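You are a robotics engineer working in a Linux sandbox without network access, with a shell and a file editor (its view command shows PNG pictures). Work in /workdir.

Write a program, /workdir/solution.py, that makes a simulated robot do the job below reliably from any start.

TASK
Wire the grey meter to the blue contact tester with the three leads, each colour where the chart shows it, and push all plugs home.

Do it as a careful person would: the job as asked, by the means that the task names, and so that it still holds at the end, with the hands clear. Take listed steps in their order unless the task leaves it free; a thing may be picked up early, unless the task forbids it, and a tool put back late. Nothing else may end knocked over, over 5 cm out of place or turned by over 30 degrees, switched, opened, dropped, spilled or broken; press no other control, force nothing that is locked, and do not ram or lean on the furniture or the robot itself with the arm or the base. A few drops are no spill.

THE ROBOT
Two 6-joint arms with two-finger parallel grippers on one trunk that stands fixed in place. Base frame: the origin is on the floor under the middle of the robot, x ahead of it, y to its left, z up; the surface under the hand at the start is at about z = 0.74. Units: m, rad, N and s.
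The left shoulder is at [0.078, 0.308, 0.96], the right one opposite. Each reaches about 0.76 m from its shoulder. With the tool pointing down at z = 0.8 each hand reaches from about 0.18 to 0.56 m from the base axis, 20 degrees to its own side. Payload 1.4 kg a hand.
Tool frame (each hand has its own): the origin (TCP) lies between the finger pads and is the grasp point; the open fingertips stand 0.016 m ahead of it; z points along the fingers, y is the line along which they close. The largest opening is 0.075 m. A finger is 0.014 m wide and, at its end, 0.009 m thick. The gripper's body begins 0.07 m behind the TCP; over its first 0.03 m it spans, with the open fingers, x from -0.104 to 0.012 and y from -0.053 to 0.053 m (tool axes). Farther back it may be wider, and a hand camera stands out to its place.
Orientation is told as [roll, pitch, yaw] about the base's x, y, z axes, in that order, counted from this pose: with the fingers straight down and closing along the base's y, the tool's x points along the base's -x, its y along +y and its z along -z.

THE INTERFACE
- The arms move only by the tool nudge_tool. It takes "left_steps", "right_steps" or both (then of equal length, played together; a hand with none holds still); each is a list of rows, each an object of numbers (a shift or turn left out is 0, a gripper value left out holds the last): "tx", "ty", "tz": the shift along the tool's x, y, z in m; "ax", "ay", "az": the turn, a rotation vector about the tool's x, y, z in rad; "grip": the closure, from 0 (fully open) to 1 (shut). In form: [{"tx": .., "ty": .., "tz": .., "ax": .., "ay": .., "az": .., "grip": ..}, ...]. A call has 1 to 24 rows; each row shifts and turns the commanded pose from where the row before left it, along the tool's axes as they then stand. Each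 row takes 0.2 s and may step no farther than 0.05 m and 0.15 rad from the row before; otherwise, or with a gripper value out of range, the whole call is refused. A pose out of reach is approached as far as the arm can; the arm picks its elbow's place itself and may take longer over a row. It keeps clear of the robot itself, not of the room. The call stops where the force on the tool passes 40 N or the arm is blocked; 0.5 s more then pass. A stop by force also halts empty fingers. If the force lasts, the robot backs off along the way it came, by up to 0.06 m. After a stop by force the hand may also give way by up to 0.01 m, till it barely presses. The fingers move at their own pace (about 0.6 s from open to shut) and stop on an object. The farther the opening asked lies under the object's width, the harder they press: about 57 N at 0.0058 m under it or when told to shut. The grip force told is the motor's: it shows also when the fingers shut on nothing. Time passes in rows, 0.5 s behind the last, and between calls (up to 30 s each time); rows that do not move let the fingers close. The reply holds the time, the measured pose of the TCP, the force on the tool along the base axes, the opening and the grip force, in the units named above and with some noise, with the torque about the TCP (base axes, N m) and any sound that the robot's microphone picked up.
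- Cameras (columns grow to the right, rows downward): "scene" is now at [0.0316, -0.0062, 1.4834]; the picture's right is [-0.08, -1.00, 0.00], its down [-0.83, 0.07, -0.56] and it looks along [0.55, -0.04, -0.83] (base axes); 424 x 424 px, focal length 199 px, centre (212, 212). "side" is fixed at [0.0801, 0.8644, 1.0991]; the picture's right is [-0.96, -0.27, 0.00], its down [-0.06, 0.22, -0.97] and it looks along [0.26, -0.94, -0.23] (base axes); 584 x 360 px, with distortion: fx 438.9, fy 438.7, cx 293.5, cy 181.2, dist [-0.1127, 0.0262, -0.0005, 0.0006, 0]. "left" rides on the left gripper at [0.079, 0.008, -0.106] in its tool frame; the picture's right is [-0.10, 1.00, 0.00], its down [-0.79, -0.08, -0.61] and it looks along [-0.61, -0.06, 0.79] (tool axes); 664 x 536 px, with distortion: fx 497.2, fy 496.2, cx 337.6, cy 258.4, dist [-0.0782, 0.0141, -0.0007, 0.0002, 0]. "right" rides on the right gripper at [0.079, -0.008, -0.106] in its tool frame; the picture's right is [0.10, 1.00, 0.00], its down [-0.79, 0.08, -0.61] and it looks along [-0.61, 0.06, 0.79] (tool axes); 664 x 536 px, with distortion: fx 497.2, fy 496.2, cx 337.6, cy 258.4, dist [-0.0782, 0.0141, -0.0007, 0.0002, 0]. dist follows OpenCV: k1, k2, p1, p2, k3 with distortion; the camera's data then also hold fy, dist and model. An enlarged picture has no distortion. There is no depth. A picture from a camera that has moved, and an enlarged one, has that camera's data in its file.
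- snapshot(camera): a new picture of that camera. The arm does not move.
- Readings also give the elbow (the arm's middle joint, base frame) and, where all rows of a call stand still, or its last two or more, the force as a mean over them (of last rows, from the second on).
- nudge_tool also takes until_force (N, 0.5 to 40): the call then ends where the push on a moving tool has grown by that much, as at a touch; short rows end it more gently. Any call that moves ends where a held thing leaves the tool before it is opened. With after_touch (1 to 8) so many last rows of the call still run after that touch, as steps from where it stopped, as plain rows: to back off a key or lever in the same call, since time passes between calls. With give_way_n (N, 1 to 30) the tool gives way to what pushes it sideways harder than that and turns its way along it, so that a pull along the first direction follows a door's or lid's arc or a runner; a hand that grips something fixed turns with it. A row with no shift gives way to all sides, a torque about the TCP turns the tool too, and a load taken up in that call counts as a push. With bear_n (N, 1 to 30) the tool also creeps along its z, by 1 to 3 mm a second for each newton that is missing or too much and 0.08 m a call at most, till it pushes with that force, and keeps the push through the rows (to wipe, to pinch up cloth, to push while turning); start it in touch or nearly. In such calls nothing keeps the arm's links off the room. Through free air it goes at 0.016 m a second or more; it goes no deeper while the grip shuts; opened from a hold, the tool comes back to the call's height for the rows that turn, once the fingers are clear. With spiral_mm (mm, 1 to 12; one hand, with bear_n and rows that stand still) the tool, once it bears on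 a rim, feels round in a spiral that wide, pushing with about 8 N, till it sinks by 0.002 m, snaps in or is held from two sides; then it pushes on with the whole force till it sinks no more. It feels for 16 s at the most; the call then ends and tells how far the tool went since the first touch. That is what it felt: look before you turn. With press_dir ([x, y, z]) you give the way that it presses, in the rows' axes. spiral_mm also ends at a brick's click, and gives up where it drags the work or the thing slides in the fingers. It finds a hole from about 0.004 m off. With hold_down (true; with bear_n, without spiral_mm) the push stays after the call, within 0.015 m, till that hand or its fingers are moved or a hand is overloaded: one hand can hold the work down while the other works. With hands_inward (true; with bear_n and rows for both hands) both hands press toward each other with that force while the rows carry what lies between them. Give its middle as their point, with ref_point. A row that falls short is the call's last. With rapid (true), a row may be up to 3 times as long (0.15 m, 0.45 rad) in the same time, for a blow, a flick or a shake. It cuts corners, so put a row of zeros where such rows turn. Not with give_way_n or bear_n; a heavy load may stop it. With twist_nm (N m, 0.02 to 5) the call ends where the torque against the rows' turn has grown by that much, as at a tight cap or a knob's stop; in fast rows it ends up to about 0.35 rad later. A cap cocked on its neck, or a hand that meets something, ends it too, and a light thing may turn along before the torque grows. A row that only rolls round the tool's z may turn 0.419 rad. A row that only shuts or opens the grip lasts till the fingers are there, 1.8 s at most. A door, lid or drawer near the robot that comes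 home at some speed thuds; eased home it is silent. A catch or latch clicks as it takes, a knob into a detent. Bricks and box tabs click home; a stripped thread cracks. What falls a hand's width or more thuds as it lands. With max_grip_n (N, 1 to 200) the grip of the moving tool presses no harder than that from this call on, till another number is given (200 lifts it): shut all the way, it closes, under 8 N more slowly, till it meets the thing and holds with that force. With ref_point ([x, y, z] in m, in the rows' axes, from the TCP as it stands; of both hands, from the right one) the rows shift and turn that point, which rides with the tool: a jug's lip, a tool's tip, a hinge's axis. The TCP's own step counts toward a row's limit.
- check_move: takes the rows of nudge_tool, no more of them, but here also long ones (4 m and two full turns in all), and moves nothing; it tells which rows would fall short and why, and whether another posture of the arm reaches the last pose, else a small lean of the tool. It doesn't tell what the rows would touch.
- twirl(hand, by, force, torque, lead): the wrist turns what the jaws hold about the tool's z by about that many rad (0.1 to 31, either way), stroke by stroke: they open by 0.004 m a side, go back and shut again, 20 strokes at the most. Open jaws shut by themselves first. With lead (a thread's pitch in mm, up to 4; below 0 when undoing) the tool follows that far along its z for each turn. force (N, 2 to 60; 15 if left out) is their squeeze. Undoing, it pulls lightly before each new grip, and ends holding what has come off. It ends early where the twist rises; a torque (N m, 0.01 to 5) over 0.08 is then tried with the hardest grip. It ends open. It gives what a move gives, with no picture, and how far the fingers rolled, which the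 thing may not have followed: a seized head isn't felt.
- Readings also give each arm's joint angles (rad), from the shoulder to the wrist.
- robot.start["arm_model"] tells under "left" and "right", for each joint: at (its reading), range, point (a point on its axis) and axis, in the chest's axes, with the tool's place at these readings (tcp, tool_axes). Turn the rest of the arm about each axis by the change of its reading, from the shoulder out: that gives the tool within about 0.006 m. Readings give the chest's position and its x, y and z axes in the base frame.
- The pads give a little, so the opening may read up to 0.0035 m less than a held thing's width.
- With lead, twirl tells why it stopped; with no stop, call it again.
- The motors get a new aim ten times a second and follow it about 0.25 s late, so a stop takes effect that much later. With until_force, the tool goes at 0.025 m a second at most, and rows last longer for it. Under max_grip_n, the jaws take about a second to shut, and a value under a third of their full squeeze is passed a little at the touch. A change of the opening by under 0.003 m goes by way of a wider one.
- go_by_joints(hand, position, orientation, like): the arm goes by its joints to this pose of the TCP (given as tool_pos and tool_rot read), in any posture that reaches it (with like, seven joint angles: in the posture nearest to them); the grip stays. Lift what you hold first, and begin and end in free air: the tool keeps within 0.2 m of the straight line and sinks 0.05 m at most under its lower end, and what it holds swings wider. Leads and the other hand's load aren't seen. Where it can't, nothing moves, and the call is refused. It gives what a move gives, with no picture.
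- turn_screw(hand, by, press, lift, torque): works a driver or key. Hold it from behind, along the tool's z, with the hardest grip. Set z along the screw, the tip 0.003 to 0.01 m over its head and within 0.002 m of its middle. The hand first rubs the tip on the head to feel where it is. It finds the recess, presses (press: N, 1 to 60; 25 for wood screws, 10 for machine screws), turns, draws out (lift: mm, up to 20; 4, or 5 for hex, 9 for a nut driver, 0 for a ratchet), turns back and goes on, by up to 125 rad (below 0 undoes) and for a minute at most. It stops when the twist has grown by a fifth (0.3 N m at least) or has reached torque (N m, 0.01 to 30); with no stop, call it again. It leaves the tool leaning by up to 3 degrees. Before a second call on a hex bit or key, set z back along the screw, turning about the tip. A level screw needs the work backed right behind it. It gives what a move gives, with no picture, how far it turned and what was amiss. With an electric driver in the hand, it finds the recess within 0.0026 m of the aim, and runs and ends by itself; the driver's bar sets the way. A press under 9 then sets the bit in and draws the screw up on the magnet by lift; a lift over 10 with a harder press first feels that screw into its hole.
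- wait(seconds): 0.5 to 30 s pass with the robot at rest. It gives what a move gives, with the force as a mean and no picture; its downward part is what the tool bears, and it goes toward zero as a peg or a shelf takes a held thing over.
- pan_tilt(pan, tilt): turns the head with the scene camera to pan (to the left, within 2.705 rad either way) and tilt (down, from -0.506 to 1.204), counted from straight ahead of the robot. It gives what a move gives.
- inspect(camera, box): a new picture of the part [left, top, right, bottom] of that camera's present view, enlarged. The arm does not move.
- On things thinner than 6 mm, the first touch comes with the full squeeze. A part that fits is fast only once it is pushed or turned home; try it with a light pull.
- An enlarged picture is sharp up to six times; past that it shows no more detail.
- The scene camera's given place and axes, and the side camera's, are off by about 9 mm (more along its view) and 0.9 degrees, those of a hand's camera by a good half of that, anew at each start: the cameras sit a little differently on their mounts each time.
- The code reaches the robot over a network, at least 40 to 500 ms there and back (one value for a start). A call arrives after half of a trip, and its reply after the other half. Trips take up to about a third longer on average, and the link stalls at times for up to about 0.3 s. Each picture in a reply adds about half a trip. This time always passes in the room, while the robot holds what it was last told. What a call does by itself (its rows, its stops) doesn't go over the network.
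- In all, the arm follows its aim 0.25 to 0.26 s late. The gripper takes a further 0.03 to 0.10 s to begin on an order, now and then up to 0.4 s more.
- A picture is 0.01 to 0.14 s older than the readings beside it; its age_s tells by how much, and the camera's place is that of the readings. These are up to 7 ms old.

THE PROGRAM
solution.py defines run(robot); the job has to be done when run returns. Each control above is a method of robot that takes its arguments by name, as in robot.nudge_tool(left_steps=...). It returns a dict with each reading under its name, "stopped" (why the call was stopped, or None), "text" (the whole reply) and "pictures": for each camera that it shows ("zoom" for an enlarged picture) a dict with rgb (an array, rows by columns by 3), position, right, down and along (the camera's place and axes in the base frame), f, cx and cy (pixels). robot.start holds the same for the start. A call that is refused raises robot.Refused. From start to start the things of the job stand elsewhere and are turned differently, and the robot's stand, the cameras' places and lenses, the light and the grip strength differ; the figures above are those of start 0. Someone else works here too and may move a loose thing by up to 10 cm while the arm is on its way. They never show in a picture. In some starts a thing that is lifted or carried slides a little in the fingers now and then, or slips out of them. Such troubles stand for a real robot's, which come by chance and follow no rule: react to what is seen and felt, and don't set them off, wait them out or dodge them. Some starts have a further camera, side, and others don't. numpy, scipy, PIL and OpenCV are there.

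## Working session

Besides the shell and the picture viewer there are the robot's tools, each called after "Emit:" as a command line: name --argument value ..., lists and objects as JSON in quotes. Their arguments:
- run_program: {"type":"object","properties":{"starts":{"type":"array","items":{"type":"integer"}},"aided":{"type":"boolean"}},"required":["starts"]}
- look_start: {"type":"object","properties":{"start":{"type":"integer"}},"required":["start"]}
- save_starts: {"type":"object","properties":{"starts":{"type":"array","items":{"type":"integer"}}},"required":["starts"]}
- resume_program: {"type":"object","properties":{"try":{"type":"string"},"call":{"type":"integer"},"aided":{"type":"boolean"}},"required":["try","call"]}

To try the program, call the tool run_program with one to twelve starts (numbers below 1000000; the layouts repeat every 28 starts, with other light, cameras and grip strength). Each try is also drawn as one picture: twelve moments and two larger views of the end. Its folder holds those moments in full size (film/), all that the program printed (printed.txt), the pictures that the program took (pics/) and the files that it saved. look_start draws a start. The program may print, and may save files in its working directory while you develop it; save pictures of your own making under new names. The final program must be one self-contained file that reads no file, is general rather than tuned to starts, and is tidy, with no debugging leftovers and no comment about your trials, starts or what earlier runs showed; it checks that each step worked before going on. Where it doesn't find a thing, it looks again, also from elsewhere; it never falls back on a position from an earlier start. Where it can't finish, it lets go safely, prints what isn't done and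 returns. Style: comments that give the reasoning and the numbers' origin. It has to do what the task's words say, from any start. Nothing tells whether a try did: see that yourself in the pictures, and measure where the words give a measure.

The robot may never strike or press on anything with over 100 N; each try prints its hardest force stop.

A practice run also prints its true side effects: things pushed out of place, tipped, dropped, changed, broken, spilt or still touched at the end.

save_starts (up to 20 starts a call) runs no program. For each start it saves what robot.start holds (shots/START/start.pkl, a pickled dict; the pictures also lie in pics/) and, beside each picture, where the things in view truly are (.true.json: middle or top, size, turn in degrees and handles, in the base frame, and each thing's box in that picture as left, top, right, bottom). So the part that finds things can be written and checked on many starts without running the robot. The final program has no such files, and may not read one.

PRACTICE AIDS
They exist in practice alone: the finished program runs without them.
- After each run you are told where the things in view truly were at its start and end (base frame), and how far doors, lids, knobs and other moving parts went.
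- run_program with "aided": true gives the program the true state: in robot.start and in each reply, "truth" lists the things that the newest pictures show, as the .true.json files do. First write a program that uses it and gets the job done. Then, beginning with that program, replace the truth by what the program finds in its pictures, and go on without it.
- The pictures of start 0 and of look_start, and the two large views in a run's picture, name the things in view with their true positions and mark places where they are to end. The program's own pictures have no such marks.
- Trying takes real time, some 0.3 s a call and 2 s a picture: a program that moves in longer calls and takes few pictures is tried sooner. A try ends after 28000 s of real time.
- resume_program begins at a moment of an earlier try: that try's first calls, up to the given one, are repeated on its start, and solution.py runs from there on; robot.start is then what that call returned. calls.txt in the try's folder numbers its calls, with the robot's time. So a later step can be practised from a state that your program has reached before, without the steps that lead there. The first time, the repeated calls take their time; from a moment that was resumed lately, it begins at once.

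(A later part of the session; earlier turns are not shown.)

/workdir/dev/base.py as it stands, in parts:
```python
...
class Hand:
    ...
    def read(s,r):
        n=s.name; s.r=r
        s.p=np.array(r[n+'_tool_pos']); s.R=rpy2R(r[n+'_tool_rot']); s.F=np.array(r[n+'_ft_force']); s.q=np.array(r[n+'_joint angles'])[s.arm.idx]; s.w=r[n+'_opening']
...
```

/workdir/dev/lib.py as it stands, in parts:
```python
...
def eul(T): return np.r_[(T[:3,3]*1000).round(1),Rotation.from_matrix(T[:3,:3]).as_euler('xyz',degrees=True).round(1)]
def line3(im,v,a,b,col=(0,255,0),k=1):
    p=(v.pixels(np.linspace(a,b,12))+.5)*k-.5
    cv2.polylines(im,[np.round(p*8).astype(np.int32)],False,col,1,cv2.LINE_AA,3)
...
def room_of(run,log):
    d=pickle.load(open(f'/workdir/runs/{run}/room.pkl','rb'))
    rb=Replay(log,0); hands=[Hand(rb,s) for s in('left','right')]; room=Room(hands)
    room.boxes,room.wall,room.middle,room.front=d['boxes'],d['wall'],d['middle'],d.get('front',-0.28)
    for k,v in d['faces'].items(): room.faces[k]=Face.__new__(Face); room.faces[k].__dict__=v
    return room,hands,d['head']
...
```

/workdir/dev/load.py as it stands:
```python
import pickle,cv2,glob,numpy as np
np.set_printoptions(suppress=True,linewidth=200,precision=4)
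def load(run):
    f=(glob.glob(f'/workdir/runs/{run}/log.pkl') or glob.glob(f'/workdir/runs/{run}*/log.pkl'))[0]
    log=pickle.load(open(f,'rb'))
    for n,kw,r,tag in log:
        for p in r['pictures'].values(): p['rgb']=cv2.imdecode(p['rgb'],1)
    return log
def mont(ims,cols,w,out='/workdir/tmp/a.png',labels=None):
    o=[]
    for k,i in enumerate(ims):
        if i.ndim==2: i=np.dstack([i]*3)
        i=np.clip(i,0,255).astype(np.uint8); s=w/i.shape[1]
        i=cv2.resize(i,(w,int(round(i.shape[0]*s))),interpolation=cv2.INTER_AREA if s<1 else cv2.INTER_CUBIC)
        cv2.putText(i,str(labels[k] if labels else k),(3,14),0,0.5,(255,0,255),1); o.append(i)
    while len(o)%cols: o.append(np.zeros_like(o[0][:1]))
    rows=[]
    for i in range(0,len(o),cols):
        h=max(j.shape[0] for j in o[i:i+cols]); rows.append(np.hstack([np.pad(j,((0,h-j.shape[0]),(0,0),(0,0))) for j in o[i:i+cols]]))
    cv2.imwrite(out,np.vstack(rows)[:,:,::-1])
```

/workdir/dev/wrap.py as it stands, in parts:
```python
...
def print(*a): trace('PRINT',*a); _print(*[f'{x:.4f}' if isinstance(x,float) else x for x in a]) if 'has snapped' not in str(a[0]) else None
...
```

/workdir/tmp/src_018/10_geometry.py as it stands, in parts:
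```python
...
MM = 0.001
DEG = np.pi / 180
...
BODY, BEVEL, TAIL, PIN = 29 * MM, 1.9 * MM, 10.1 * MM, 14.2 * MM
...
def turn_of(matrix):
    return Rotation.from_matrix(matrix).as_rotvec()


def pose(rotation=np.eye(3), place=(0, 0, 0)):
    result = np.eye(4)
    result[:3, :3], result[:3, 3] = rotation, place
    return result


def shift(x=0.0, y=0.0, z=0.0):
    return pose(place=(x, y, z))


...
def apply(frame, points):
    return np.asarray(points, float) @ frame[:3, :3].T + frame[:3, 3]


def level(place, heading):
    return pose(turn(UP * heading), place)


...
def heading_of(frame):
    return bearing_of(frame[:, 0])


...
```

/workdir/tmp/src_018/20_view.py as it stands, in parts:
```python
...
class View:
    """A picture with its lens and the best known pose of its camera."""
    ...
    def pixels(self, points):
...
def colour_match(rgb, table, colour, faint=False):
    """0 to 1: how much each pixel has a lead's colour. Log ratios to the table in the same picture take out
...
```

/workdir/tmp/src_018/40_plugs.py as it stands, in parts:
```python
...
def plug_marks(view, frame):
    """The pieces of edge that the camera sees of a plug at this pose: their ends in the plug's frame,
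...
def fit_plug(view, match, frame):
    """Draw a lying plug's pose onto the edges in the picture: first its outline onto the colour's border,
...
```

```bash
cd /workdir && cat tmp/t.py && python3 tmp/t.py 018_start55 0 2000 | cut -c1-220 | head -150
```

```text
import sys,re
run=sys.argv[1]; a=int(sys.argv[2]) if len(sys.argv)>2 else 0; b=int(sys.argv[3]) if len(sys.argv)>3 else 10**6
skip=sys.argv[4].split(',') if len(sys.argv)>4 else ['seated','face','relax','held']
P=[]
def flush():
    if P: print(f'[{P[0][0]}] pushes {len(P)}: from {P[0][2]} to {P[-1][2]} F {P[-1][1]} {P[-1][3]}'); P.clear()
for l in open(f'/workdir/runs/{run}/trace.txt'):
    l=re.sub(r'np\.float\d+\(([^)]*)\)',r'\1',l.rstrip()); l=re.sub(r' +',' ',l).replace('[ ','[').replace("'","").replace('.0,',',').replace('.0)',')')
    m=re.match(r'\[(\d+)\] (\w+)',l)
    if not m or not a<=int(m[1])<=b: continue
    if m[2]=='push' and 'allpush' not in skip:
        q=re.match(r'\[(\d+)\] push (\S+) (\[.*?\]) (.*)',l); P.append(q.groups()); continue
    flush()
    if m[2] not in skip: print(l[:250])
flush()
[18] loose [(black, 0.86, 406, -106, 20), (black, 0.86, 284, 288, 20), (red, 0.91, 566, -378, 0), (red, 0.9, 517, 216, 10), (yellow, 0.91, 400, -287, 10), (yellow, 0.89, 376, 215, 10)]
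[18] JOB (black, tester, 0) right [406.3 -106.4 746.7 0. 0. 20. ] plug 0.89
[21] see black [408.6 -109.6 744.5 5. -0.3 14.6] 0.84
[24] see black [407.2 -109.2 746.6 0.4 0.4 14.9] 0.85
[24] plan plug 0.89 0.00 [-34.5 0. 10.1 180. 40. 180. ] slide 0.00 0.00 0.00
[30] grip 0.88 11.80 [-0.4 -0.7 0.5]
[35] line 0.00 0.00
[37] line 0.00 0.00
[40] line 0.00 0.00
[46] pushes 15: from [-14.6 0.3 1.3] to [-0.4 -0.1 1.9] F 9.50 [-6. 0.6 -1.5] snap
[62] PRINT The black plug has snapped into the testers socket 1.
[67] loose [(black, 0.86, 284, 287, 20), (red, 0.91, 568, -377, 0), (red, 0.91, 517, 216, 10), (yellow, 0.9, 401, -287, 10), (yellow, 0.89, 376, 215, 10)]
[67] JOB (yellow, tester, 3) right [401. -286.9 746.7 0. 0. 10. ] plug 0.89
[69] see yellow [399.9 -288. 745.3 -2.4 -0. 7.2] 0.94
[71] see yellow [399.8 -288.2 745.5 0.1 0.9 7.5] 0.95
[71] plan plug 0.89 0.00 [-34.5 0. 10.1 180. 40. 180. ] slide 0.00 0.00 0.00
[78] grip 0.65 11.80 [-0.2 -0.9 1.9]
[83] line 0.00 0.00
[85] line 0.00 0.00
[89] line 0.00 0.00
[91] pushes 14: from [-13.4 0.3 1.8] to [2. -0.8 0.6] F 11.00 [-11.6 -0.9 -0.3] snap
[106] PRINT The yellow plug has snapped into the testers socket 4.
[111] loose [(black, 0.85, 285, 286, 20), (red, 0.91, 566, -378, 0), (red, 0.9, 517, 216, 10), (yellow, 0.89, 377, 215, 10)]
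[111] JOB (yellow, meter, 1) left [377. 215.1 746.7 0. 0. 10. ] plug 1.44
[114] see yellow [380.2 221.3 743.7 -0.1 -1. 5.9] 0.92
[117] see yellow [374.7 216.8 751.5 0.4 -0.2 6.6] 0.91
[117] plan plug 1.35 0.00 [-34.2 0. 9.6 180. 45. 180. ] slide 0.00 0.00 0.00
[126] grip -0.76 12.10 [-2. 0.6 2.7]
[131] line 0.00 0.00
[133] line 0.00 0.00
[137] line 0.00 0.00
[139] pushes 12: from [-13.3 -0.3 2.6] to [2.3 2.5 1.1] F 6.50 [-10. 3.1 1.5] snap
[152] PRINT The yellow plug has snapped into the meters socket 2.
[157] loose [(black, 0.86, 283, 287, 20), (red, 0.91, 566, -378, 0), (red, 0.9, 517, 216, 10)]
[157] JOB (red, meter, 0) left [517. 216.1 746.7 0. 0. 10. ] plug 1.67
[159] see red [527.3 225.7 738.8 2. -2.1 4.6] 0.89
[162] see red [519.8 221.9 746.9 2. -0.9 5.2] 0.90
[162] plan plug 1.55 0.00 [-34.2 0. 9.6 180. 45. 180. ] slide 0.00 0.00 0.00
[172] grip 0.27 12.30 [0.2 0.7 0.1]
[179] line 0.00 0.00
[181] line 0.00 0.00
[185] line 0.00 0.00
[188] pushes 13: from [-13.5 -0.2 2.2] to [-0.4 3.2 1.3] F 8.00 [-8.6 1.2 2.2]
[203] stays [-2.7 0. -0.1 0.3 0.1 0. ]
[210] regrip 12.00 [-36.5 0. 9.6 180. 45. 180. ] -2.70 0.80
[211] pushes 7: from [-1.6 1.2 1.1] to [2.2 2.1 1.9] F 8.00 [-7.8 0.9 0.5] snap
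[219] PRINT The red plug has snapped into the meters socket 1.
[225] loose [(black, 0.85, 284, 287, 20), (red, 0.91, 566, -378, 0)]
[225] JOB (black, meter, 3) left [284.3 286.6 746.7 0. 0. 20. ] carry 5.78
[227] see black [289.7 303.8 733.2 1.6 -3.5 17.7] 0.72
[227] see black [282.7 284.9 748.4 0.4 -0.2 19. ] 0.15
[227] see black [292.4 304.7 732.2 1.2 -3.5 17.7] 0.46
[227] see black [276.4 297.6 751.9 -3.3 -3.8 17.9] 0.41
[227] see black [289.7 303.8 733.3 1.8 -3.3 17.8] 0.72
[227] see black [281. 299.1 750.5 -10.4 1.7 18.5] 0.56
[227] see black [289.5 303.7 733.9 1.6 -5.5 17.7] 0.74
[227] see black [268.4 293.2 775.3 2.2 0.4 18. ] -0.06
[230] see black [278.9 300.2 743.8 1.5 -2.2 17.8] 0.75
[230] plan carry 6.08 0.00 [-12.5 0. 10.1 180. -8. 180. ] slide 0.00 0.00 0.00
[242] grip -2.62 0.00 [-0.1 0.7 0. ]
[242] PRINT Trying again: the fingers did not get the black plug.
[242] EXC
[248] loose [(black, 0.85, 284, 287, 20), (red, 0.93, 567, -378, 0)]
[248] JOB (red, tester, 1) right [567.2 -378.4 746.7 0. 0. 0. ] drag 9.0
[264] drag 2.19 2.90 [415.5 -347.7 755.1 180. 45. 130. ] [376.9 -301.7 765.1 180. 45. 130. ] 0.00065833
[272] loose [(black, 0.86, 284, 287, 20), (red, 0.95, 524, -358, 0)]
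[272] JOB (red, tester, 1) right [524.2 -358.4 746.7 0. 0. 0. ] plug 0.91
[276] see red [526. -362.2 745.3 -3.4 -0.9 -4.1] 0.91
[278] see red [525.4 -362.2 747.2 0.2 0.5 -3.5] 0.90
[278] plan plug 1.06 0.00 [-34.5 0. 10.1 180. 40. 180. ] slide 0.00 0.00 0.00
[287] grip 0.19 12.20 [-0.2 -0.4 2.1]
[294] line 0.00 0.00
[296] line 0.00 0.00
[299] line 0.00 0.00
[302] pushes 12: from [-13.5 0.4 2. ] to [1.4 -0.3 1. ] F 8.00 [-10. -1.2 0.7] snap
[315] PRINT The red plug has snapped into the testers socket 2.
[321] loose [(black, 0.85, 284, 287, 20)]
[321] JOB (black, meter, 3) left [284.3 286.6 746.7 0. 0. 20. ] carry 8.78
[324] see black [289.2 304.4 733.2 1.5 -5.1 18. ] 0.73
[324] see black [282.6 284. 747.4 0. -0.1 17.7] 0.26
[324] see black [290.3 305. 730.6 1.6 0.9 18.3] 0.69
[324] see black [278.6 298.8 754.1 -4. -1.3 18.4] 0.51
[324] see black [279.1 299.3 753.2 9.8 -1.8 18.7] 0.56
[324] see black [280.3 299.4 751.1 -22.9 -1. 18.3] 0.57
[324] see black [283.2 301.3 745.1 -1.5 -2.6 18.5] 0.54
[324] see black [279.8 297.3 753.2 4.9 -0. 17.8] 0.43
[327] see black [277.6 300.3 746.3 -3.4 -3.3 17.8] 0.68
[327] see black [280.9 301.3 745.9 -5.7 -0.5 17.9] 0.61
[327] see black [280.7 301.1 744.9 -6.8 2.2 18. ] 0.63
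[327] see black [279.9 300.9 745. -6.6 1.7 17.8] 0.66
[327] see black [281.7 301.3 739.3 12.3 -9.4 19. ] 0.64
[327] see black [281.5 301. 738. -20. -2.5 18.1] 0.66
[327] see black [275.9 308.3 744.7 -1.8 -0.2 28.8] 0.23
[327] see black [277.6 300.3 746.3 -3.4 -3.3 17.8] 0.68
[327] plan carry 9.09 0.00 [-12.5 0. 10.1 180. -8. 180. ] slide 0.00 0.00 0.00
[338] grip -3.08 0.00 [-0.2 0.1 -0.4]
[338] PRINT Trying again: the fingers did not get the black plug.
[338] EXC
[344] loose [(black, 0.83, 284, 286, 20)]
[344] JOB (black, meter, 3) right [284.3 285.6 746.7 0. 0. 20. ] drag 9.40025
[359] STOP stopped in row 1 (right hand): the held thing left the tool; the commanded pose is now the measured one [-0.7 -1.5 -0.3]
[359] drag 4.40 3.50 [240.5 137.6 755.1 180. 45. -50. ] [266.2 107. 765.1 180. 45. -50. ] 0.21
[360] STOP stopped in row 1 (right hand): the held thing left the tool; the commanded pose is now the measured one [0. -0.6 1.3]
[360] PRINT Trying again: the right arm was stopped (stopped in row 1 (right hand): the held thing left the tool; the commanded pose is now the measured one).
[360] EXC
[367] loose [(black, 0.78, 282, 284, 20)]
[367] JOB (black, meter, 3) left [282.3 283.6 746.7 0. 0. 20. ] carry 11.86
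[370] see black [288.9 303.4 733.2 1.7 -3.5 20.3] 0.69
[370] see black [283.1 283.3 745.9 0.5 -0.4 18.4] 0.19
[370] see black [290. 303.9 731. 1.9 -1.3 20.3] 0.65
[370] see black [275. 296.7 751.9 -3.4 1.2 20.6] 0.45
[370] see black [273.6 295.1 763.8 17.5 2.5 20.4] 0.37
[370] see black [281. 298.8 749.4 -16.2 -3.6 20.4] 0.57
[370] see black [288.9 303.4 733.3 1.7 -3.6 20.3] 0.69
[370] see black [287.1 298.3 739.4 2.9 -4.6 20.1] 0.53
[373] see black [276.9 299.2 745.4 -2.5 -0.8 19.7] 0.69
[373] see black [280.1 300.2 745.5 -5.9 -0.9 20. ] 0.62
[373] see black [280.6 300.6 745.9 -2.1 -2.1 20. ] 0.56
[373] see black [272.6 297.4 745.2 -6.8 -2.5 20.1] 0.51
[373] see black [281. 300.2 738.9 17.4 -9.8 21. ] 0.62
[373] see black [280.7 299.9 737.7 -20.3 -2.8 20.1] 0.65
[373] see black [279.4 299.5 741. 0.9 -5.7 16.8] 0.43
[373] see black [280.2 295.9 741.1 -3.7 -0.6 11.7] 0.34
[373] plan carry 12.08 0.00 [-12.5 0. 10.1 180. -8. 180. ] slide 0.00 0.00 0.00
[383] grip -2.68 0.10 [-0.2 0. 0.4]
[383] PRINT Trying again: the fingers did not get the black plug.
[383] EXC
[389] loose [(black, 0.82, 284, 285, 20)]
[389] JOB (black, meter, 3) left [284.3 284.6 746.7 0. 0. 20. ] drag 11.91
[411] drag -8.61 1.90 [226.2 275.8 755.6 -180. -8. -130. ] [260.4 181.8 765.6 -180. -8. -130. ] 1.21
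[411] PRINT Trying again: the fingers did not get the black lead alone.
[411] EXC
[418] loose [(black, 0.8, 284, 285, 20)]
[418] JOB (black, meter, 3) left [284.3 284.6 746.7 0. 0. 20. ] carry 14.78
[421] see black [284.6 301.6 742.1 -1.5 -6.2 21. ] 0.59
[421] see black [284.3 284.6 746.7 0. 0. 20. ] 0.14
[421] see black [289.8 304.2 731.2 2.1 -1.6 20.4] 0.64
[421] see black [277.2 298.7 740.2 -1.6 1.1 21. ] 0.44
[421] see black [273.4 295.3 764.6 16.5 2.8 20. ] 0.35
[421] see black [281.2 299.3 749.4 -16. -6. 20.3] 0.58
[421] see black [288.7 303.7 733.3 1.9 -3.5 20.5] 0.67
[421] see black [286.8 298.5 740.4 3.7 -5.6 20.2] 0.55
[424] see black [277.1 299.6 745.3 -2. -0.8 19.8] 0.69
[424] see black [280.3 300.6 745.6 -5.9 -0.7 19.9] 0.63
[424] see black [280. 300.4 744.5 -6.9 2.2 19.9] 0.63
[424] see black [277.1 299.4 745.8 -4.9 -3.8 19.7] 0.66
[424] see black [281.2 300.6 738.8 17.4 -9.8 20.9] 0.61
[424] see black [280.9 300.3 738.1 -20. -3.5 20.1] 0.66
[424] see black [279.4 299.7 741.2 1.4 -5. 16.5] 0.43
[424] see black [281.5 296.7 739.4 -3. -4.2 13.1] 0.29
```

```bash
cd /workdir && cat tmp/v.py; cat tmp/c.py; python3 tmp/c.py 018_start55 225-246; python3 tmp/v.py 018_start55 227,230,324,327,370,373 3 600; ls runs/018_start55 runs/018_start55/film | head -40
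```

```text
import sys; sys.path.insert(0,'dev')
from load import *
log=load(sys.argv[1]); tags=sys.argv[2].split(','); cols=int(sys.argv[3]); w=int(sys.argv[4])
ims=[];lab=[]
for i,(n,kw,r,tag) in enumerate(log):
    if (tag in tags or 'all' in tags or str(i) in tags) and r['pictures'] and i>0:
        for c,p in r['pictures'].items(): ims.append(p['rgb']); lab.append(f'{i} {kw.get("camera")} {tag}')
print(lab)
mont(ims,cols,w,labels=lab)
exec(open('/workdir/dev/lib.py').read())
log=pickle.load(open(f'/workdir/runs/{sys.argv[1]}/log.pkl','rb'))
for rng in sys.argv[2:]:
  a,b=map(int,rng.split('-'))
  for i in range(a,b+1):
    n,k,r,t=log[i]
    if n!='nudge_tool': print(i,n,t); continue
    s=[x for x in k if x.endswith('steps')][0][:-6]; rows=k[s+'_steps']
    print(i,s[0],len(rows),'grip %.1f'%((1-rows[0]['grip'])*75) if 'grip' in rows[0] else 'lim' if 'until_force' in k else '',(np.array(r[s+'_tool_pos'])*1000).round(1),'F',r[s+'_ft_force'],'op %.1f'%(r[s+'_opening']*1000),r[s+'_gripper_force'],(r['stopped'] or '')[:70],r.get('heard') or '')
225 inspect 
226 l 21  [270.3 276.3 836.6] F [-2.1, 0.3, -0.1] op 21.8 0.0  
227 inspect see_plug
228 l 2  [273.4 293.8 824.5] F [-1.6, -0.6, 0.8] op 21.8 0.0  
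229 l 2  [273.3 294.  789. ] F [-0.5, 0.7, 1.1] op 21.8 0.1  
230 inspect see_plug
231 l 2  [262.3 291.3 783.7] F [1.6, 0.0, -1.2] op 21.8 0.1  
232 l 2 lim [263.3 291.3 773.6] F [0.4, -0.3, 1.1] op 21.8 0.0  
233 l 1  [263.3 291.  773.7] F [-0.3, 0.5, 1.2] op 21.8 0.0  
234 l 1  [263.6 291.2 773.1] F [-0.6, 0.1, 0.8] op 21.8 0.1  
235 l 1  [263.5 291.3 771.5] F [-0.2, 0.1, 1.8] op 21.8 0.1  
236 l 1  [263.4 290.8 771.3] F [-0.1, -0.5, -0.1] op 21.8 0.0  
237 l 1  [263.6 290.9 769.9] F [0.2, -1.2, 0.4] op 21.8 0.1  
238 l 1  [263.6 291.3 769.3] F [-0.5, 0.5, 0.0] op 21.8 0.2  
239 l 1  [262.1 290.9 767.5] F [-0.6, -1.1, 0.2] op 21.8 0.1  
240 l 1  [262.7 291.1 766.7] F [-1.4, -0.8, 0.2] op 21.8 0.0  
241 l 1  [262.7 291.1 766.8] F [-0.3, 0.5, 0.9] op 21.8 0.0  
242 l 1 grip 0.0 [262.7 290.6 767.2] F [-0.1, 0.7, 0.0] op 0.0 38.7  
243 l 1 grip 25.8 [262.5 290.8 767.3] F [-0.8, 0.3, 0.3] op 26.3 0.1  
244 l 3  [261.4 290.  800.8] F [0.0, -0.8, -2.1] op 26.3 0.1  
245 l 23  [ 297.3  229.6 1464.8] F [-0.5, 0.6, -0.9] op 26.3 0.1  
246 snapshot 
['227 left see_plug', '230 left see_plug', '324 left see_plug', '327 left see_plug', '370 left see_plug', '373 left see_plug']
runs/018_start55:
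calls.txt
film
film.png
log.pkl
pics
printed.txt
room.pkl
solution.py
trace.txt

runs/018_start55/film:
00_0s.png
01_55s.png
02_168s.png
03_331s.png
04_564s.png
05_693s.png
06_924s.png
07_1108s.png
08_1253s.png
09_1363s.png
10_1517s.png
11_1632s.png
```

View /workdir/tmp/a.png

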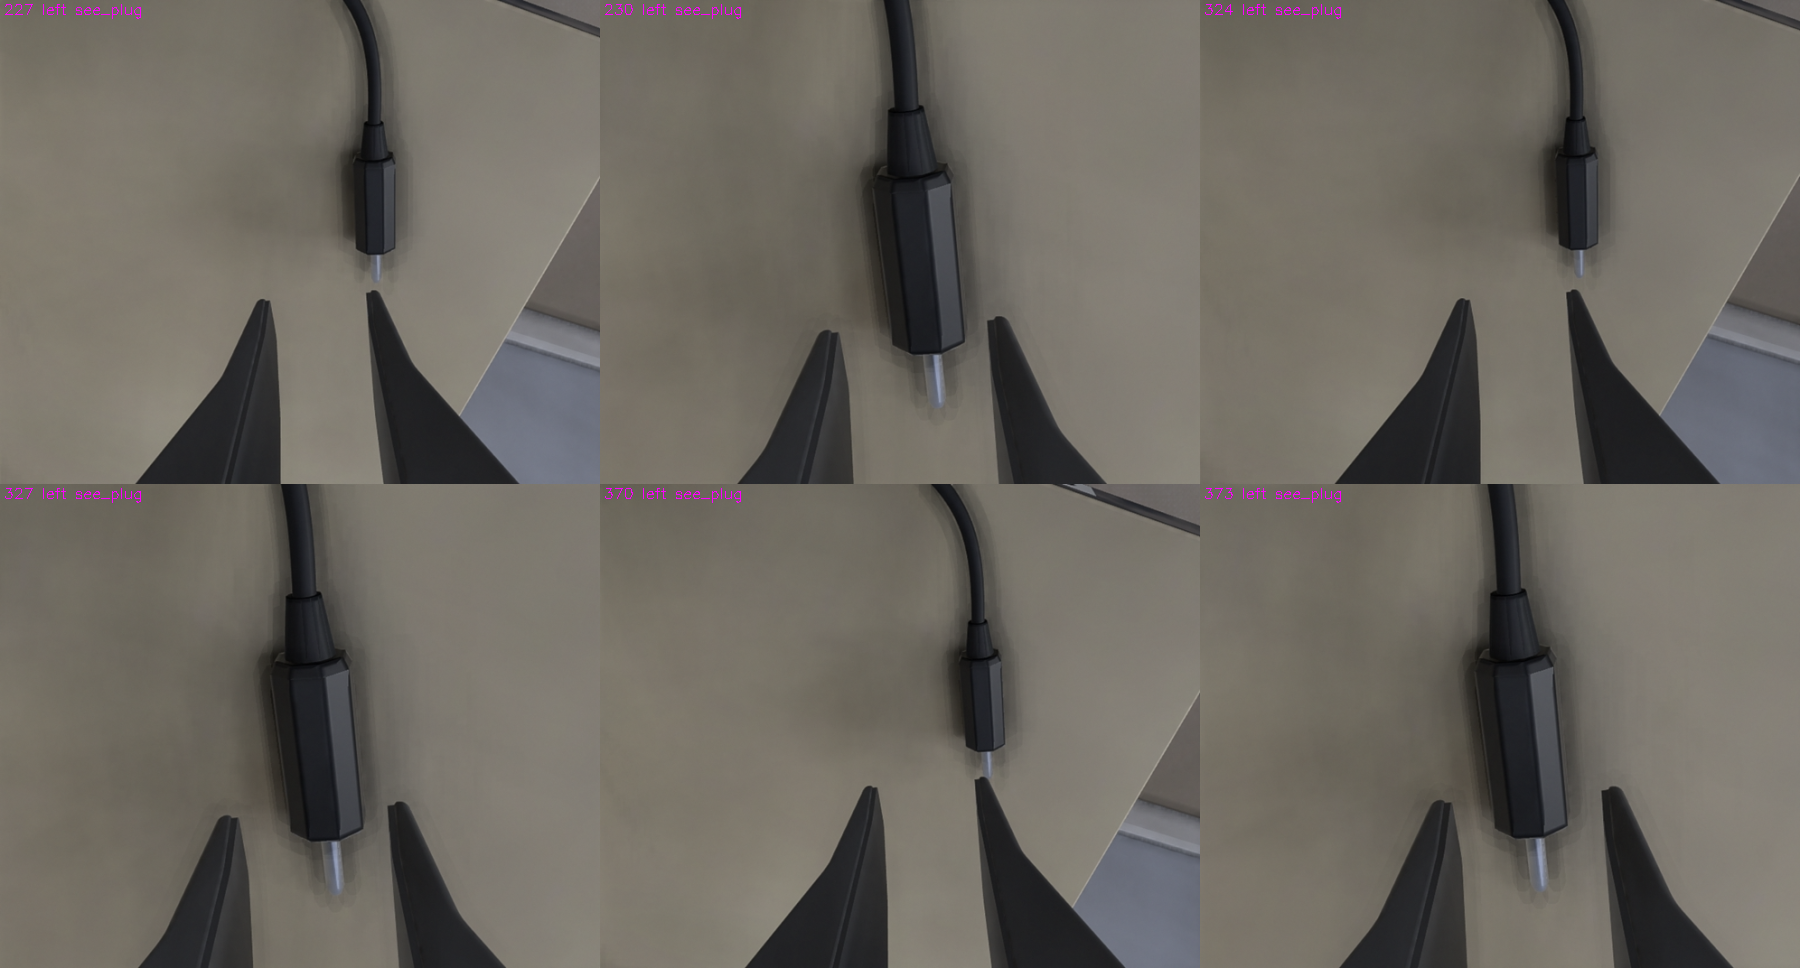

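```bash
cd /workdir && cat > tmp/k4.py <<'E'
exec(open('/workdir/dev/lib.py').read())
run=sys.argv[1]; log=load(run); room,hands,head=room_of(run,log)
ims=[];lab=[]
for i,e in eval(sys.argv[2]):
    st=log[i][2]['state']; v=View(log[i][2]['pictures']['zoom'],st['frame'])
    print(i,eul(st['pose']),'offset',st['offset']*1000,turn_of(st['tilt'])/DEG,'eye',v.frame[:3,3]*1000)
    f=pose(Rotation.from_euler('xyz',e[3:],degrees=True).as_matrix(),np.array(e[:3])*MM)
    table=np.median(v.rgb.reshape(-1,3),axis=0); m=colour_match(v.rgb,table,'black',True)
    for z in (None,725,730,735,740):
        g=f.copy()
        if z: 
            c=apply(f,[-BODY/2,0,0]); ray=c-v.frame[:3,3]; g=shift(*ray*((z*MM-c[2])/ray[2]))@level(f[:3,3],heading_of(f))
        fr,o=fit_plug(v,m,g); print('  ',z,eul(fr),'%.2f'%o)
        if z in(None,730):
            im=v.rgb.copy(); pcs=plug_marks(v,fr)[0]
            for a,b in pcs: line3(im,v,apply(fr,a),apply(fr,b))
            px=v.pixels(apply(fr,[-18*MM,0,0])).astype(int); sl=np.s_[max(px[1]-170,0):px[1]+170,px[0]-110:px[0]+110]
            ims.append(im[sl]); lab.append(f'{i} {z}')
    ims.append(np.dstack([m*255]*3)[sl]); lab.append('m')
mont(ims,6,300,labels=lab)
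E
python3 tmp/k4.py 018_start55 "[(227,(289.7,303.8,733.2,1.6,-3.5,17.7)),(230,(278.9,300.2,743.8,1.5,-2.2,17.8)),(327,(277.6,300.3,746.3,-3.4,-3.3,17.8)),(373,(276.9,299.2,745.4,-2.5,-0.8,19.7))]"
```

```text
227 [ 274.2  281.5  820.7 -179.6   -0.  -159.9] offset [-3.86 -5.24 15.95] [ 2.88  5.68 -3.59] eye [190.09 261.8  929.79]
   None [289.8 303.8 733.2   1.6  -3.7  17.7] 0.88
   725 [289.8 303.8 733.2   1.6  -3.6  17.7] 0.88
   730 [289.7 303.8 733.2   1.6  -3.5  17.7] 0.88
   735 [289.7 303.8 733.2   1.6  -3.5  17.7] 0.88
   740 [289.7 303.8 733.2   1.6  -3.5  17.7] 0.88
230 [ 277.2  299.2  773.1 -179.9   -7.9 -162.3] offset [-3.86 -5.24 15.95] [ 2.88  5.68 -3.59] eye [207.59 287.34 893.  ]
   None [277.7 300.  746.3  -1.8  -3.   17.7] 0.69
   725 [279.4 300.3 743.    3.2  -3.2  17.9] 0.74
   730 [277.8 299.9 745.8  -2.6  -0.3  17.4] 0.68
   735 [277.8 299.9 745.9  -3.2  -0.2  17.4] 0.67
   740 [277.7 299.9 746.1  -2.   -1.8  17.6] 0.70
327 [ 276.8  299.8  773.   180.    -7.8 -162.1] offset [-3.86 -5.24 15.95] [ 2.88  5.68 -3.59] eye [207.17 287.38 892.83]
   None [277.7 300.3 746.3  -3.4  -3.6  17.8] 0.68
   725 [278.7 300.6 743.9   1.5  -2.2  18. ] 0.76
   730 [277.8 300.4 745.7  -2.2  -0.5  17.7] 0.68
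   735 [278.7 300.6 743.9   1.5  -2.2  18. ] 0.76
   740 [277.6 300.3 746.2  -3.6  -3.1  17.8] 0.68
373 [ 274.   299.5  771.9  179.7   -7.9 -159.7] offset [-3.86 -5.24 15.95] [ 2.88  5.68 -3.59] eye [205.29 283.84 891.88]
   None [276.8 299.1 745.7  -3.   -2.1  19.7] 0.72
   725 [278.5 299.6 742.7   2.8  -3.3  20.1] 0.75
   730 [278.3 299.6 742.9   2.4  -3.3  20.1] 0.74
   735 [277.  299.2 745.4  -2.4  -0.8  19.7] 0.69
   740 [276.9 299.2 745.6  -2.5  -2.2  19.8] 0.71
```

View /workdir/tmp/a.png

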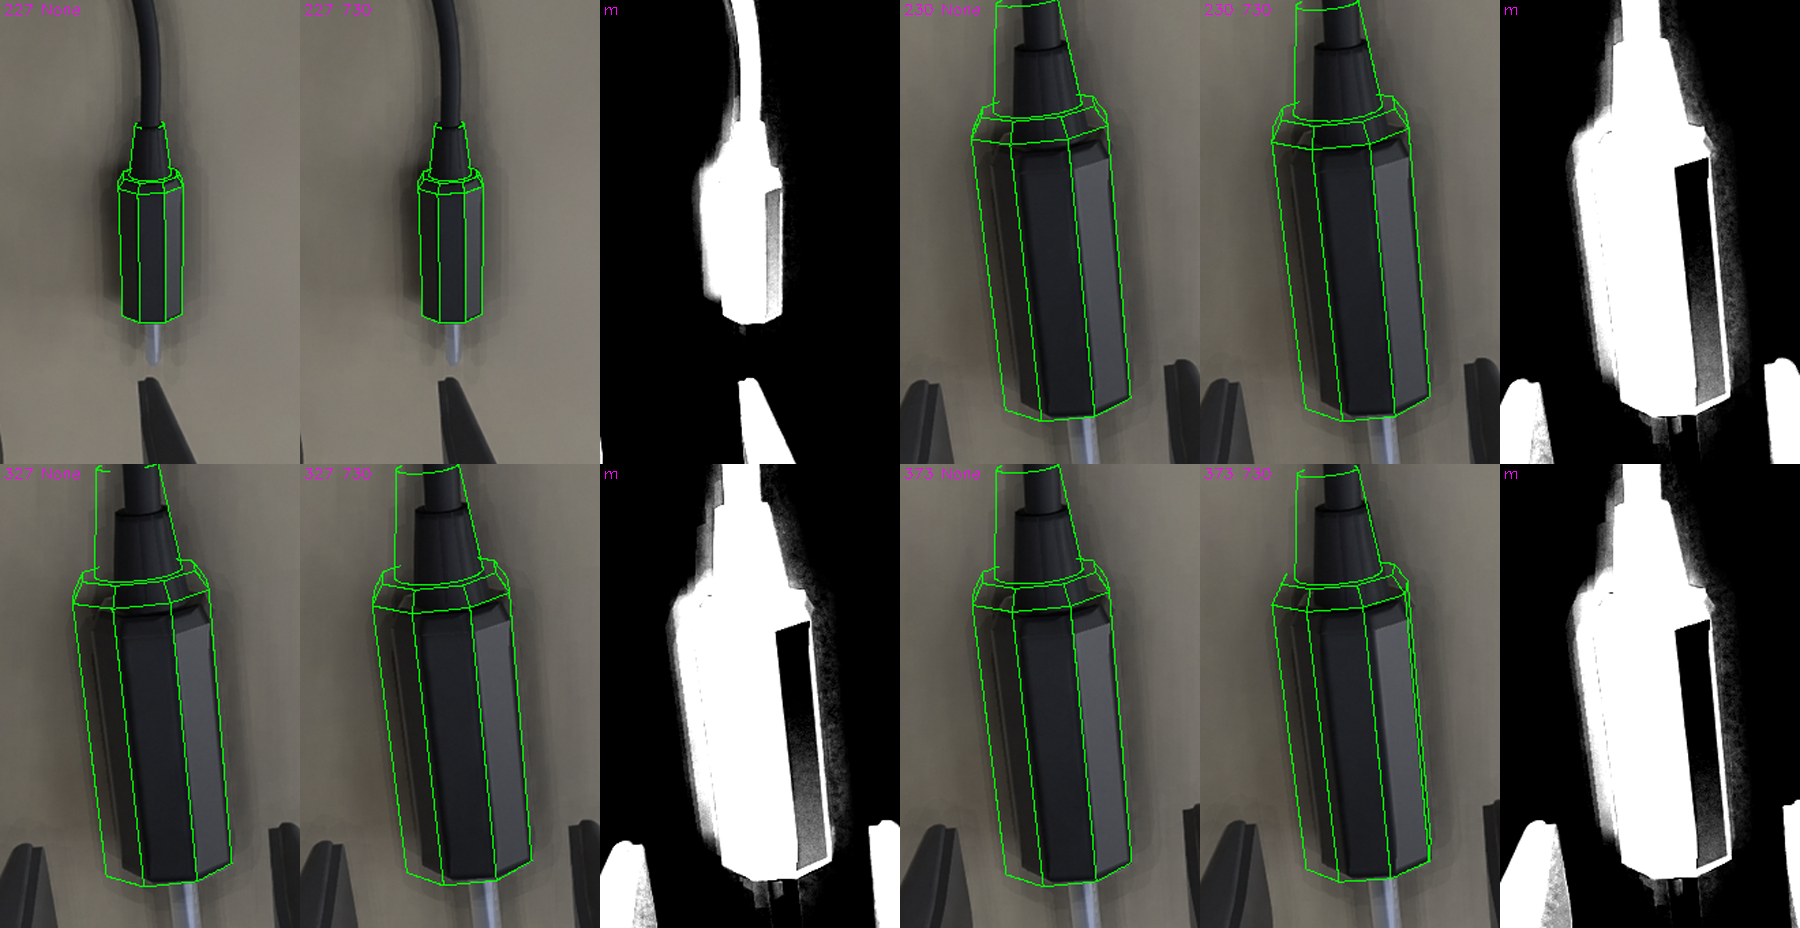

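```bash
cd /workdir && python3 tmp/t.py 018_start64 0 700 seated,face,relax,held,line,see,EXC | cut -c1-200 | head -70; python3 tmp/t.py 018_start76 0 700 seated,face,relax,held,line,EXC | grep -B8 -A12 "did not get" | cut -c1-200
```

```text
[19] loose [(black, 0.95, 331, 376, 60), (black, 0.8, 687, 164, 60), (red, 0.9, 626, 107, 40), (red, 0.87, 218, 545, 40), (yellow, 0.93, 308, 417, 50), (yellow, 0.92, 709, 108, 50)]
[19] JOB (black, meter, 3) left [331.4 376.2 746.7 0. 0. 60. ] plug 0.89
[25] plan plug 0.89 0.00 [-34.2 0. 9.6 180. 45. 180. ] slide 0.00 0.00 0.00
[32] grip 1.58 11.90 [-0.4 -1. 3.7]
[45] pushes 4: from [-12.5 -1.7 2.1] to [-4.1 1.1 -0.1] F 2.00 [-5.6 1.1 3.3]
[51] stays [-5.2 -0.5 -0.7 0.5 -0.7 0.2]
[58] regrip 12.10 [-36.5 0. 9.6 180. 45. 180. ] -5.22 0.80
[59] pushes 10: from [-3.8 0.9 0.3] to [3. 1.5 1.1] F 8.00 [-9.3 1. 0.9] snap
[70] PRINT The black plug has snapped into the meters socket 4.
[77] loose [(black, 0.74, 684, 165, 80), (black, 0.74, 673, 126, -110), (red, 0.91, 626, 107, 40), (red, 0.87, 218, 545, 40), (yellow, 0.93, 308, 417, 50), (yellow, 0.92, 709, 108, 50)]
[77] JOB (yellow, meter, 1) left [308.4 416.8 746.7 0. 0. 50. ] plug 2.51
[81] plan plug 2.22 10.00 [-34.2 0. 9.6 180. 45. 180. ] slide 0.00 0.00 0.00
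[93] grip -0.68 12.00 [-1. -1.5 4.3]
[110] pushes 16: from [-13.7 -1.2 2.1] to [0.5 1.1 -1.2] F 14.00 [-19.6 0.8 4.9]
[128] stays [-4.9 -0.2 -1.2 -0. -4.9 -0.7]
[134] regrip 11.70 [-36.5 0. 9.6 180. 45. 180. ] -4.92 0.80
[135] pushes 9: from [-3.6 1.3 0.3] to [1.4 0.4 0.5] F 9.50 [-11.8 1.7 -0.3] snap
[145] PRINT The yellow plug has snapped into the meters socket 2.
[153] loose [(black, 0.75, 688, 166, 70), (black, 0.75, 673, 126, -110), (red, 0.91, 626, 107, 40), (red, 0.88, 218, 545, 40), (yellow, 0.92, 709, 108, 50)]
[153] JOB (red, tester, 1) left [626.2 107. 746.7 0. 0. 40. ] plug 1.36
[157] plan plug 1.89 0.00 [-33. 0. 9.6 180. 45. 180. ] slide 32.00 0.00 10.89
[177] grip 0.98 11.90 [2.7 -3. 6.7]
[178] STOP stopped in row 2 (left hand): the force on the tool changed by as much as was asked; the commanded pose now lies on the rows line, as far along as the tool got [-2.5 1. 1.2]
[181] covered 0.51
[181] PRINT Trying again: another lead lies between the fingers with the red plug.
[206] loose [(black, 0.77, 691, 150, -90), (black, 0.76, 691, 191, 90), (red, 0.98, 652, 125, 40), (red, 0.87, 218, 545, 40), (yellow, 0.92, 709, 108, 50)]
[206] JOB (red, tester, 1) left [652.2 125. 746.7 0. 0. 40. ] plug 1.80
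[212] plan carry 6.79 -10.00 [-24.8 0. 9.6 180. 45. 180. ] slide 25.00 0.00 0.00
[227] grip 0.14 11.80 [0.6 -0.3 4.9]
[261] loose [(black, 0.74, 679, 140, -100), (black, 0.73, 686, 181, 80), (red, 0.93, 577, 153, 60), (red, 0.87, 218, 545, 40), (yellow, 0.92, 709, 108, 50)]
[261] JOB (red, tester, 1) left [577.4 153.2 746.7 0. 0. 60. ] plug 1.24
[267] plan plug 1.89 0.00 [-34.5 0. 10.1 180. 40. 180. ] slide 0.00 0.00 0.00
[284] grip 1.58 12.00 [-2.1 1.4 5. ]
[304] pushes 14: from [-13.6 -0.4 2.2] to [3.3 2.6 0.7] F 8.00 [-10.3 2.4 3.9] snap
[319] PRINT The red plug has snapped into the testers socket 2.
[326] loose [(black, 0.76, 679, 140, -100), (black, 0.73, 686, 181, 80), (red, 0.87, 218, 545, 40), (yellow, 0.92, 709, 108, 50)]
[326] JOB (red, meter, 0) left [218.2 545. 746.7 0. 0. 40. ] plug 3.43
[332] plan plug 2.81 -10.00 [-34.2 0. 9.6 180. 45. 180. ] slide 0.00 0.00 0.00
[338] grip 1.97 11.90 [-1.1 -1. 2.7]
[358] pushes 16: from [-14. 1.4 1.9] to [1.3 0.9 0. ] F 12.50 [-16.1 1. 3.3] snap
[375] PRINT The red plug has snapped into the meters socket 1.
[383] loose [(black, 0.75, 679, 140, -100), (black, 0.73, 686, 181, 80), (yellow, 0.92, 709, 108, 50)]
[383] JOB (yellow, tester, 3) left [709.4 107.8 746.7 0. 0. 50. ] plug 5.90
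[386] PRINT Trying again: the fingers have no room at the yellow plug.
[392] loose [(black, 0.73, 679, 141, -100), (black, 0.73, 686, 181, 80), (yellow, 0.92, 709, 108, 50)]
[392] JOB (yellow, tester, 3) left [709.4 107.8 746.7 0. 0. 50. ] drag 8.9
[399] STOP stopped in row 2 (left hand): the force on the tool changed by as much as was asked; the commanded pose now lies on the rows line, as far along as the tool got [-1.3 0.8 2.6]
[406] drag 6.01 3.40 [595.4 11.1 755.1 180. 45. 170. ] [497. 28.5 765.1 180. 45. 170. ] 0.25
[416] loose [(black, 0.75, 679, 140, -100), (black, 0.73, 686, 181, 80), (yellow, 0.9, 641, 80, 20)]
[416] JOB (yellow, tester, 3) left [640.7 79.6 746.7 0. 0. 20. ] plug 0.89
[421] plan carry 5.66 0.00 [-24.8 0. 14.1 180. 45. 180. ] slide 0.00 0.00 39.58
[443] grip 2.10 12.20 [0. 0.3 2.3]
[471] loose [(black, 0.74, 686, 184, 80), (black, 0.73, 679, 143, -100), (yellow, 0.89, 569, 115, 70)]
[471] JOB (yellow, tester, 3) left [569.1 115.3 746.7 0. 0. 70. ] plug 2.57
[476] plan plug 2.93 -20.00 [-34.5 0. 10.1 180. 40. 180. ] slide 0.00 0.00 9.45
[486] grip 3.43 11.70 [0.5 -1. 4.8]
[503] pushes 17: from [-14.6 0.4 1.4] to [2.4 3.3 1. ] F 12.50 [-10.5 -0.9 1.9] snap
[521] PRINT The yellow plug has snapped into the testers socket 4.
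[528] loose [(black, 0.74, 679, 144, -100), (black, 0.74, 686, 184, 80)]
[531] search [0.2 0.3 0.7] []
[533] STOP None [0.6 -0.7 0.4]
[533] PRINT Looking again: the left arm was stopped (out of reach).
[539] loose [(black, 0.76, 679, 142, -100), (black, 0.72, 686, 184, 80)]
[542] search [0.2 0.3 0.7] []
[544] STOP None [-1. 0.9 -0.3]
[544] PRINT Looking again: the left arm was stopped (out of reach).
[550] loose [(black, 0.75, 679, 143, -100), (black, 0.73, 687, 184, 80)]
[553] search [0.2 0.3 0.7] []
[555] STOP None [-0.5 0.1 -1.6]
[555] PRINT Looking again: the left arm was stopped (out of reach).
[208] plan carry 10.35 -50.00 [-21.8 0. 15.1 180. 30. 180. ] slide 0.00 0.00 0.00
[216] grip 1.42 11.60 [-1.3 -0.2 0.2]
[233] loose [(red, 0.98, 241, -566, -60), (red, 0.95, 731, -238, -40), (yellow, 0.86, 286, -387, -40)]
[233] JOB (yellow, tester, 3) right [286. -387.2 746.7 0. 0. -40. ] plug 4.78
[235] see yellow [290.4 -390.7 743.5 -4.9 -0.8 -33.5] 0.94
[239] see yellow [287.8 -392.1 742.8 -4.8 -0.3 -33.7] 0.83
[239] plan plug 5.36 -30.00 [-32. 0. 10.6 180. 17. 180. ] slide 0.00 0.00 0.00
[250] grip 2.54 6.70 [-0.4 0.5 5.3]
[250] PRINT Trying again: the fingers did not get the yellow plug.
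[256] loose [(red, 0.97, 241, -566, -60), (red, 0.95, 731, -238, -40), (yellow, 0.76, 298, -398, -30)]
[256] JOB (yellow, tester, 3) right [298.4 -398.1 746.7 0. 0. -30. ] plug 8.50
[259] see yellow [300.3 -405.5 743.5 -3.9 0.4 -32. ] 0.94
[262] see yellow [298.6 -407.9 742.8 -4.1 0.8 -32.5] 0.81
[262] plan carry 8.59 -20.00 [-29.8 0. 15. 180. 15. 180. ] slide 0.00 0.00 26.19
[283] grip 0.65 11.70 [-0.3 0.5 0.7]
[304] loose [(red, 0.98, 240, -562, -60), (red, 0.96, 731, -238, -40), (yellow, 0.86, 321, -339, -10)]
[304] JOB (yellow, tester, 3) right [321.2 -339.4 746.7 0. 0. -10. ] plug 5.69
[307] see yellow [322.4 -344.7 742.1 -2.2 0.1 -11.1] 0.91
[310] see yellow [322.7 -344.2 742.8 -0.3 1. -11.6] 0.90
[310] plan plug 5.58 -30.00 [-32. 0. 10.6 180. 17. 180. ] slide 0.00 0.00 0.00
[321] grip 1.81 11.80 [0.7 -0.5 5. ]
```

```bash
cd /workdir && python3 tmp/s4.py 018_start64:19,77,528 ; cp tmp/a.png tmp/b.png; python3 tmp/v.py 018_start64 155,157,181,531,209,212 3 600; python3 - <<'E'
import pickle
log=pickle.load(open('/workdir/runs/018_start64/log.pkl','rb'))
for i in range(528,535):
    n,k,r,t=log[i]; print(i,n,t,len(k.get('left_steps',[])),r.get('left_tool_pos'),r.get('left_tool_rot'),r.get('left_joint angles'), r['text'][:400] if i==533 else '')
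E
```

```text
018_start64 [3, 6, 15, 73, 149, 202, 257, 322, 379, 388, 412, 467, 524, 535, 546, 557, 568, 579, 590, 601, 612, 623, 634, 645, 656, 667, 678, 689, 700, 711, 722, 733, 744, 755, 766, 777, 788, 799]
wall 0.39100000000000007 -0.26400000000000007
wall 0.39100000000000007 -0.26400000000000007
wall 0.39100000000000007 -0.26400000000000007
['155 left see_plug', '157 left see_plug', '181 left check_held', '209 left see_plug', '212 left see_plug', '531 left search']
528 inspect  0 None None None 
529 nudge_tool  24 [0.2678, 0.254, 0.9702] [0.242, -0.415, -1.07] [0.264, -0.552, 0.0, 2.295, 0.934, 1.454, -0.728] 
530 nudge_tool  7 [0.2033, 0.282, 0.8871] [0.084, -0.025, -1.84] [0.417, -0.567, 0.0, 2.599, 1.025, 1.56, -1.421] 
531 snapshot search 0 None None None 
532 nudge_tool  3 [0.2036, 0.2857, 0.9428] [0.089, -0.024, -1.841] [0.389, -0.607, 0.0, 2.393, 1.265, 1.557, -1.449] 
533 nudge_tool  24 [0.1653, 0.3134, 0.9404] [-0.026, -0.07, -0.047] [-0.119, -0.552, 0.0, 2.37, 1.258, 1.532, -0.164] t: 923.5
left_tool_pos: [0.1653, 0.3134, 0.9404]
left_tool_rot: [-0.026, -0.07, -0.047]
left_ft_force: [0.6, -0.7, 0.4]
left_wrist_torque: [0.01, 0.02, -0.01]
left_opening: 0.0217
left_gripper_force: 0.0
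left_joint angles: [-0.119, -0.552, 0.0, 2.37, 1.258, 1.532, -0.164]
left_elbow: [-0.0576, 0.2861, 1.1878]
left hand out of reach, approached as far as the arm can: row 14 (row 14: the arm would m
534 nudge_tool  19 [0.3032, 0.2399, 1.4583] [-1.737, 0.023, 1.334] [-0.216, -0.466, 0.0, 1.211, 0.641, 1.127, 1.672] 
```

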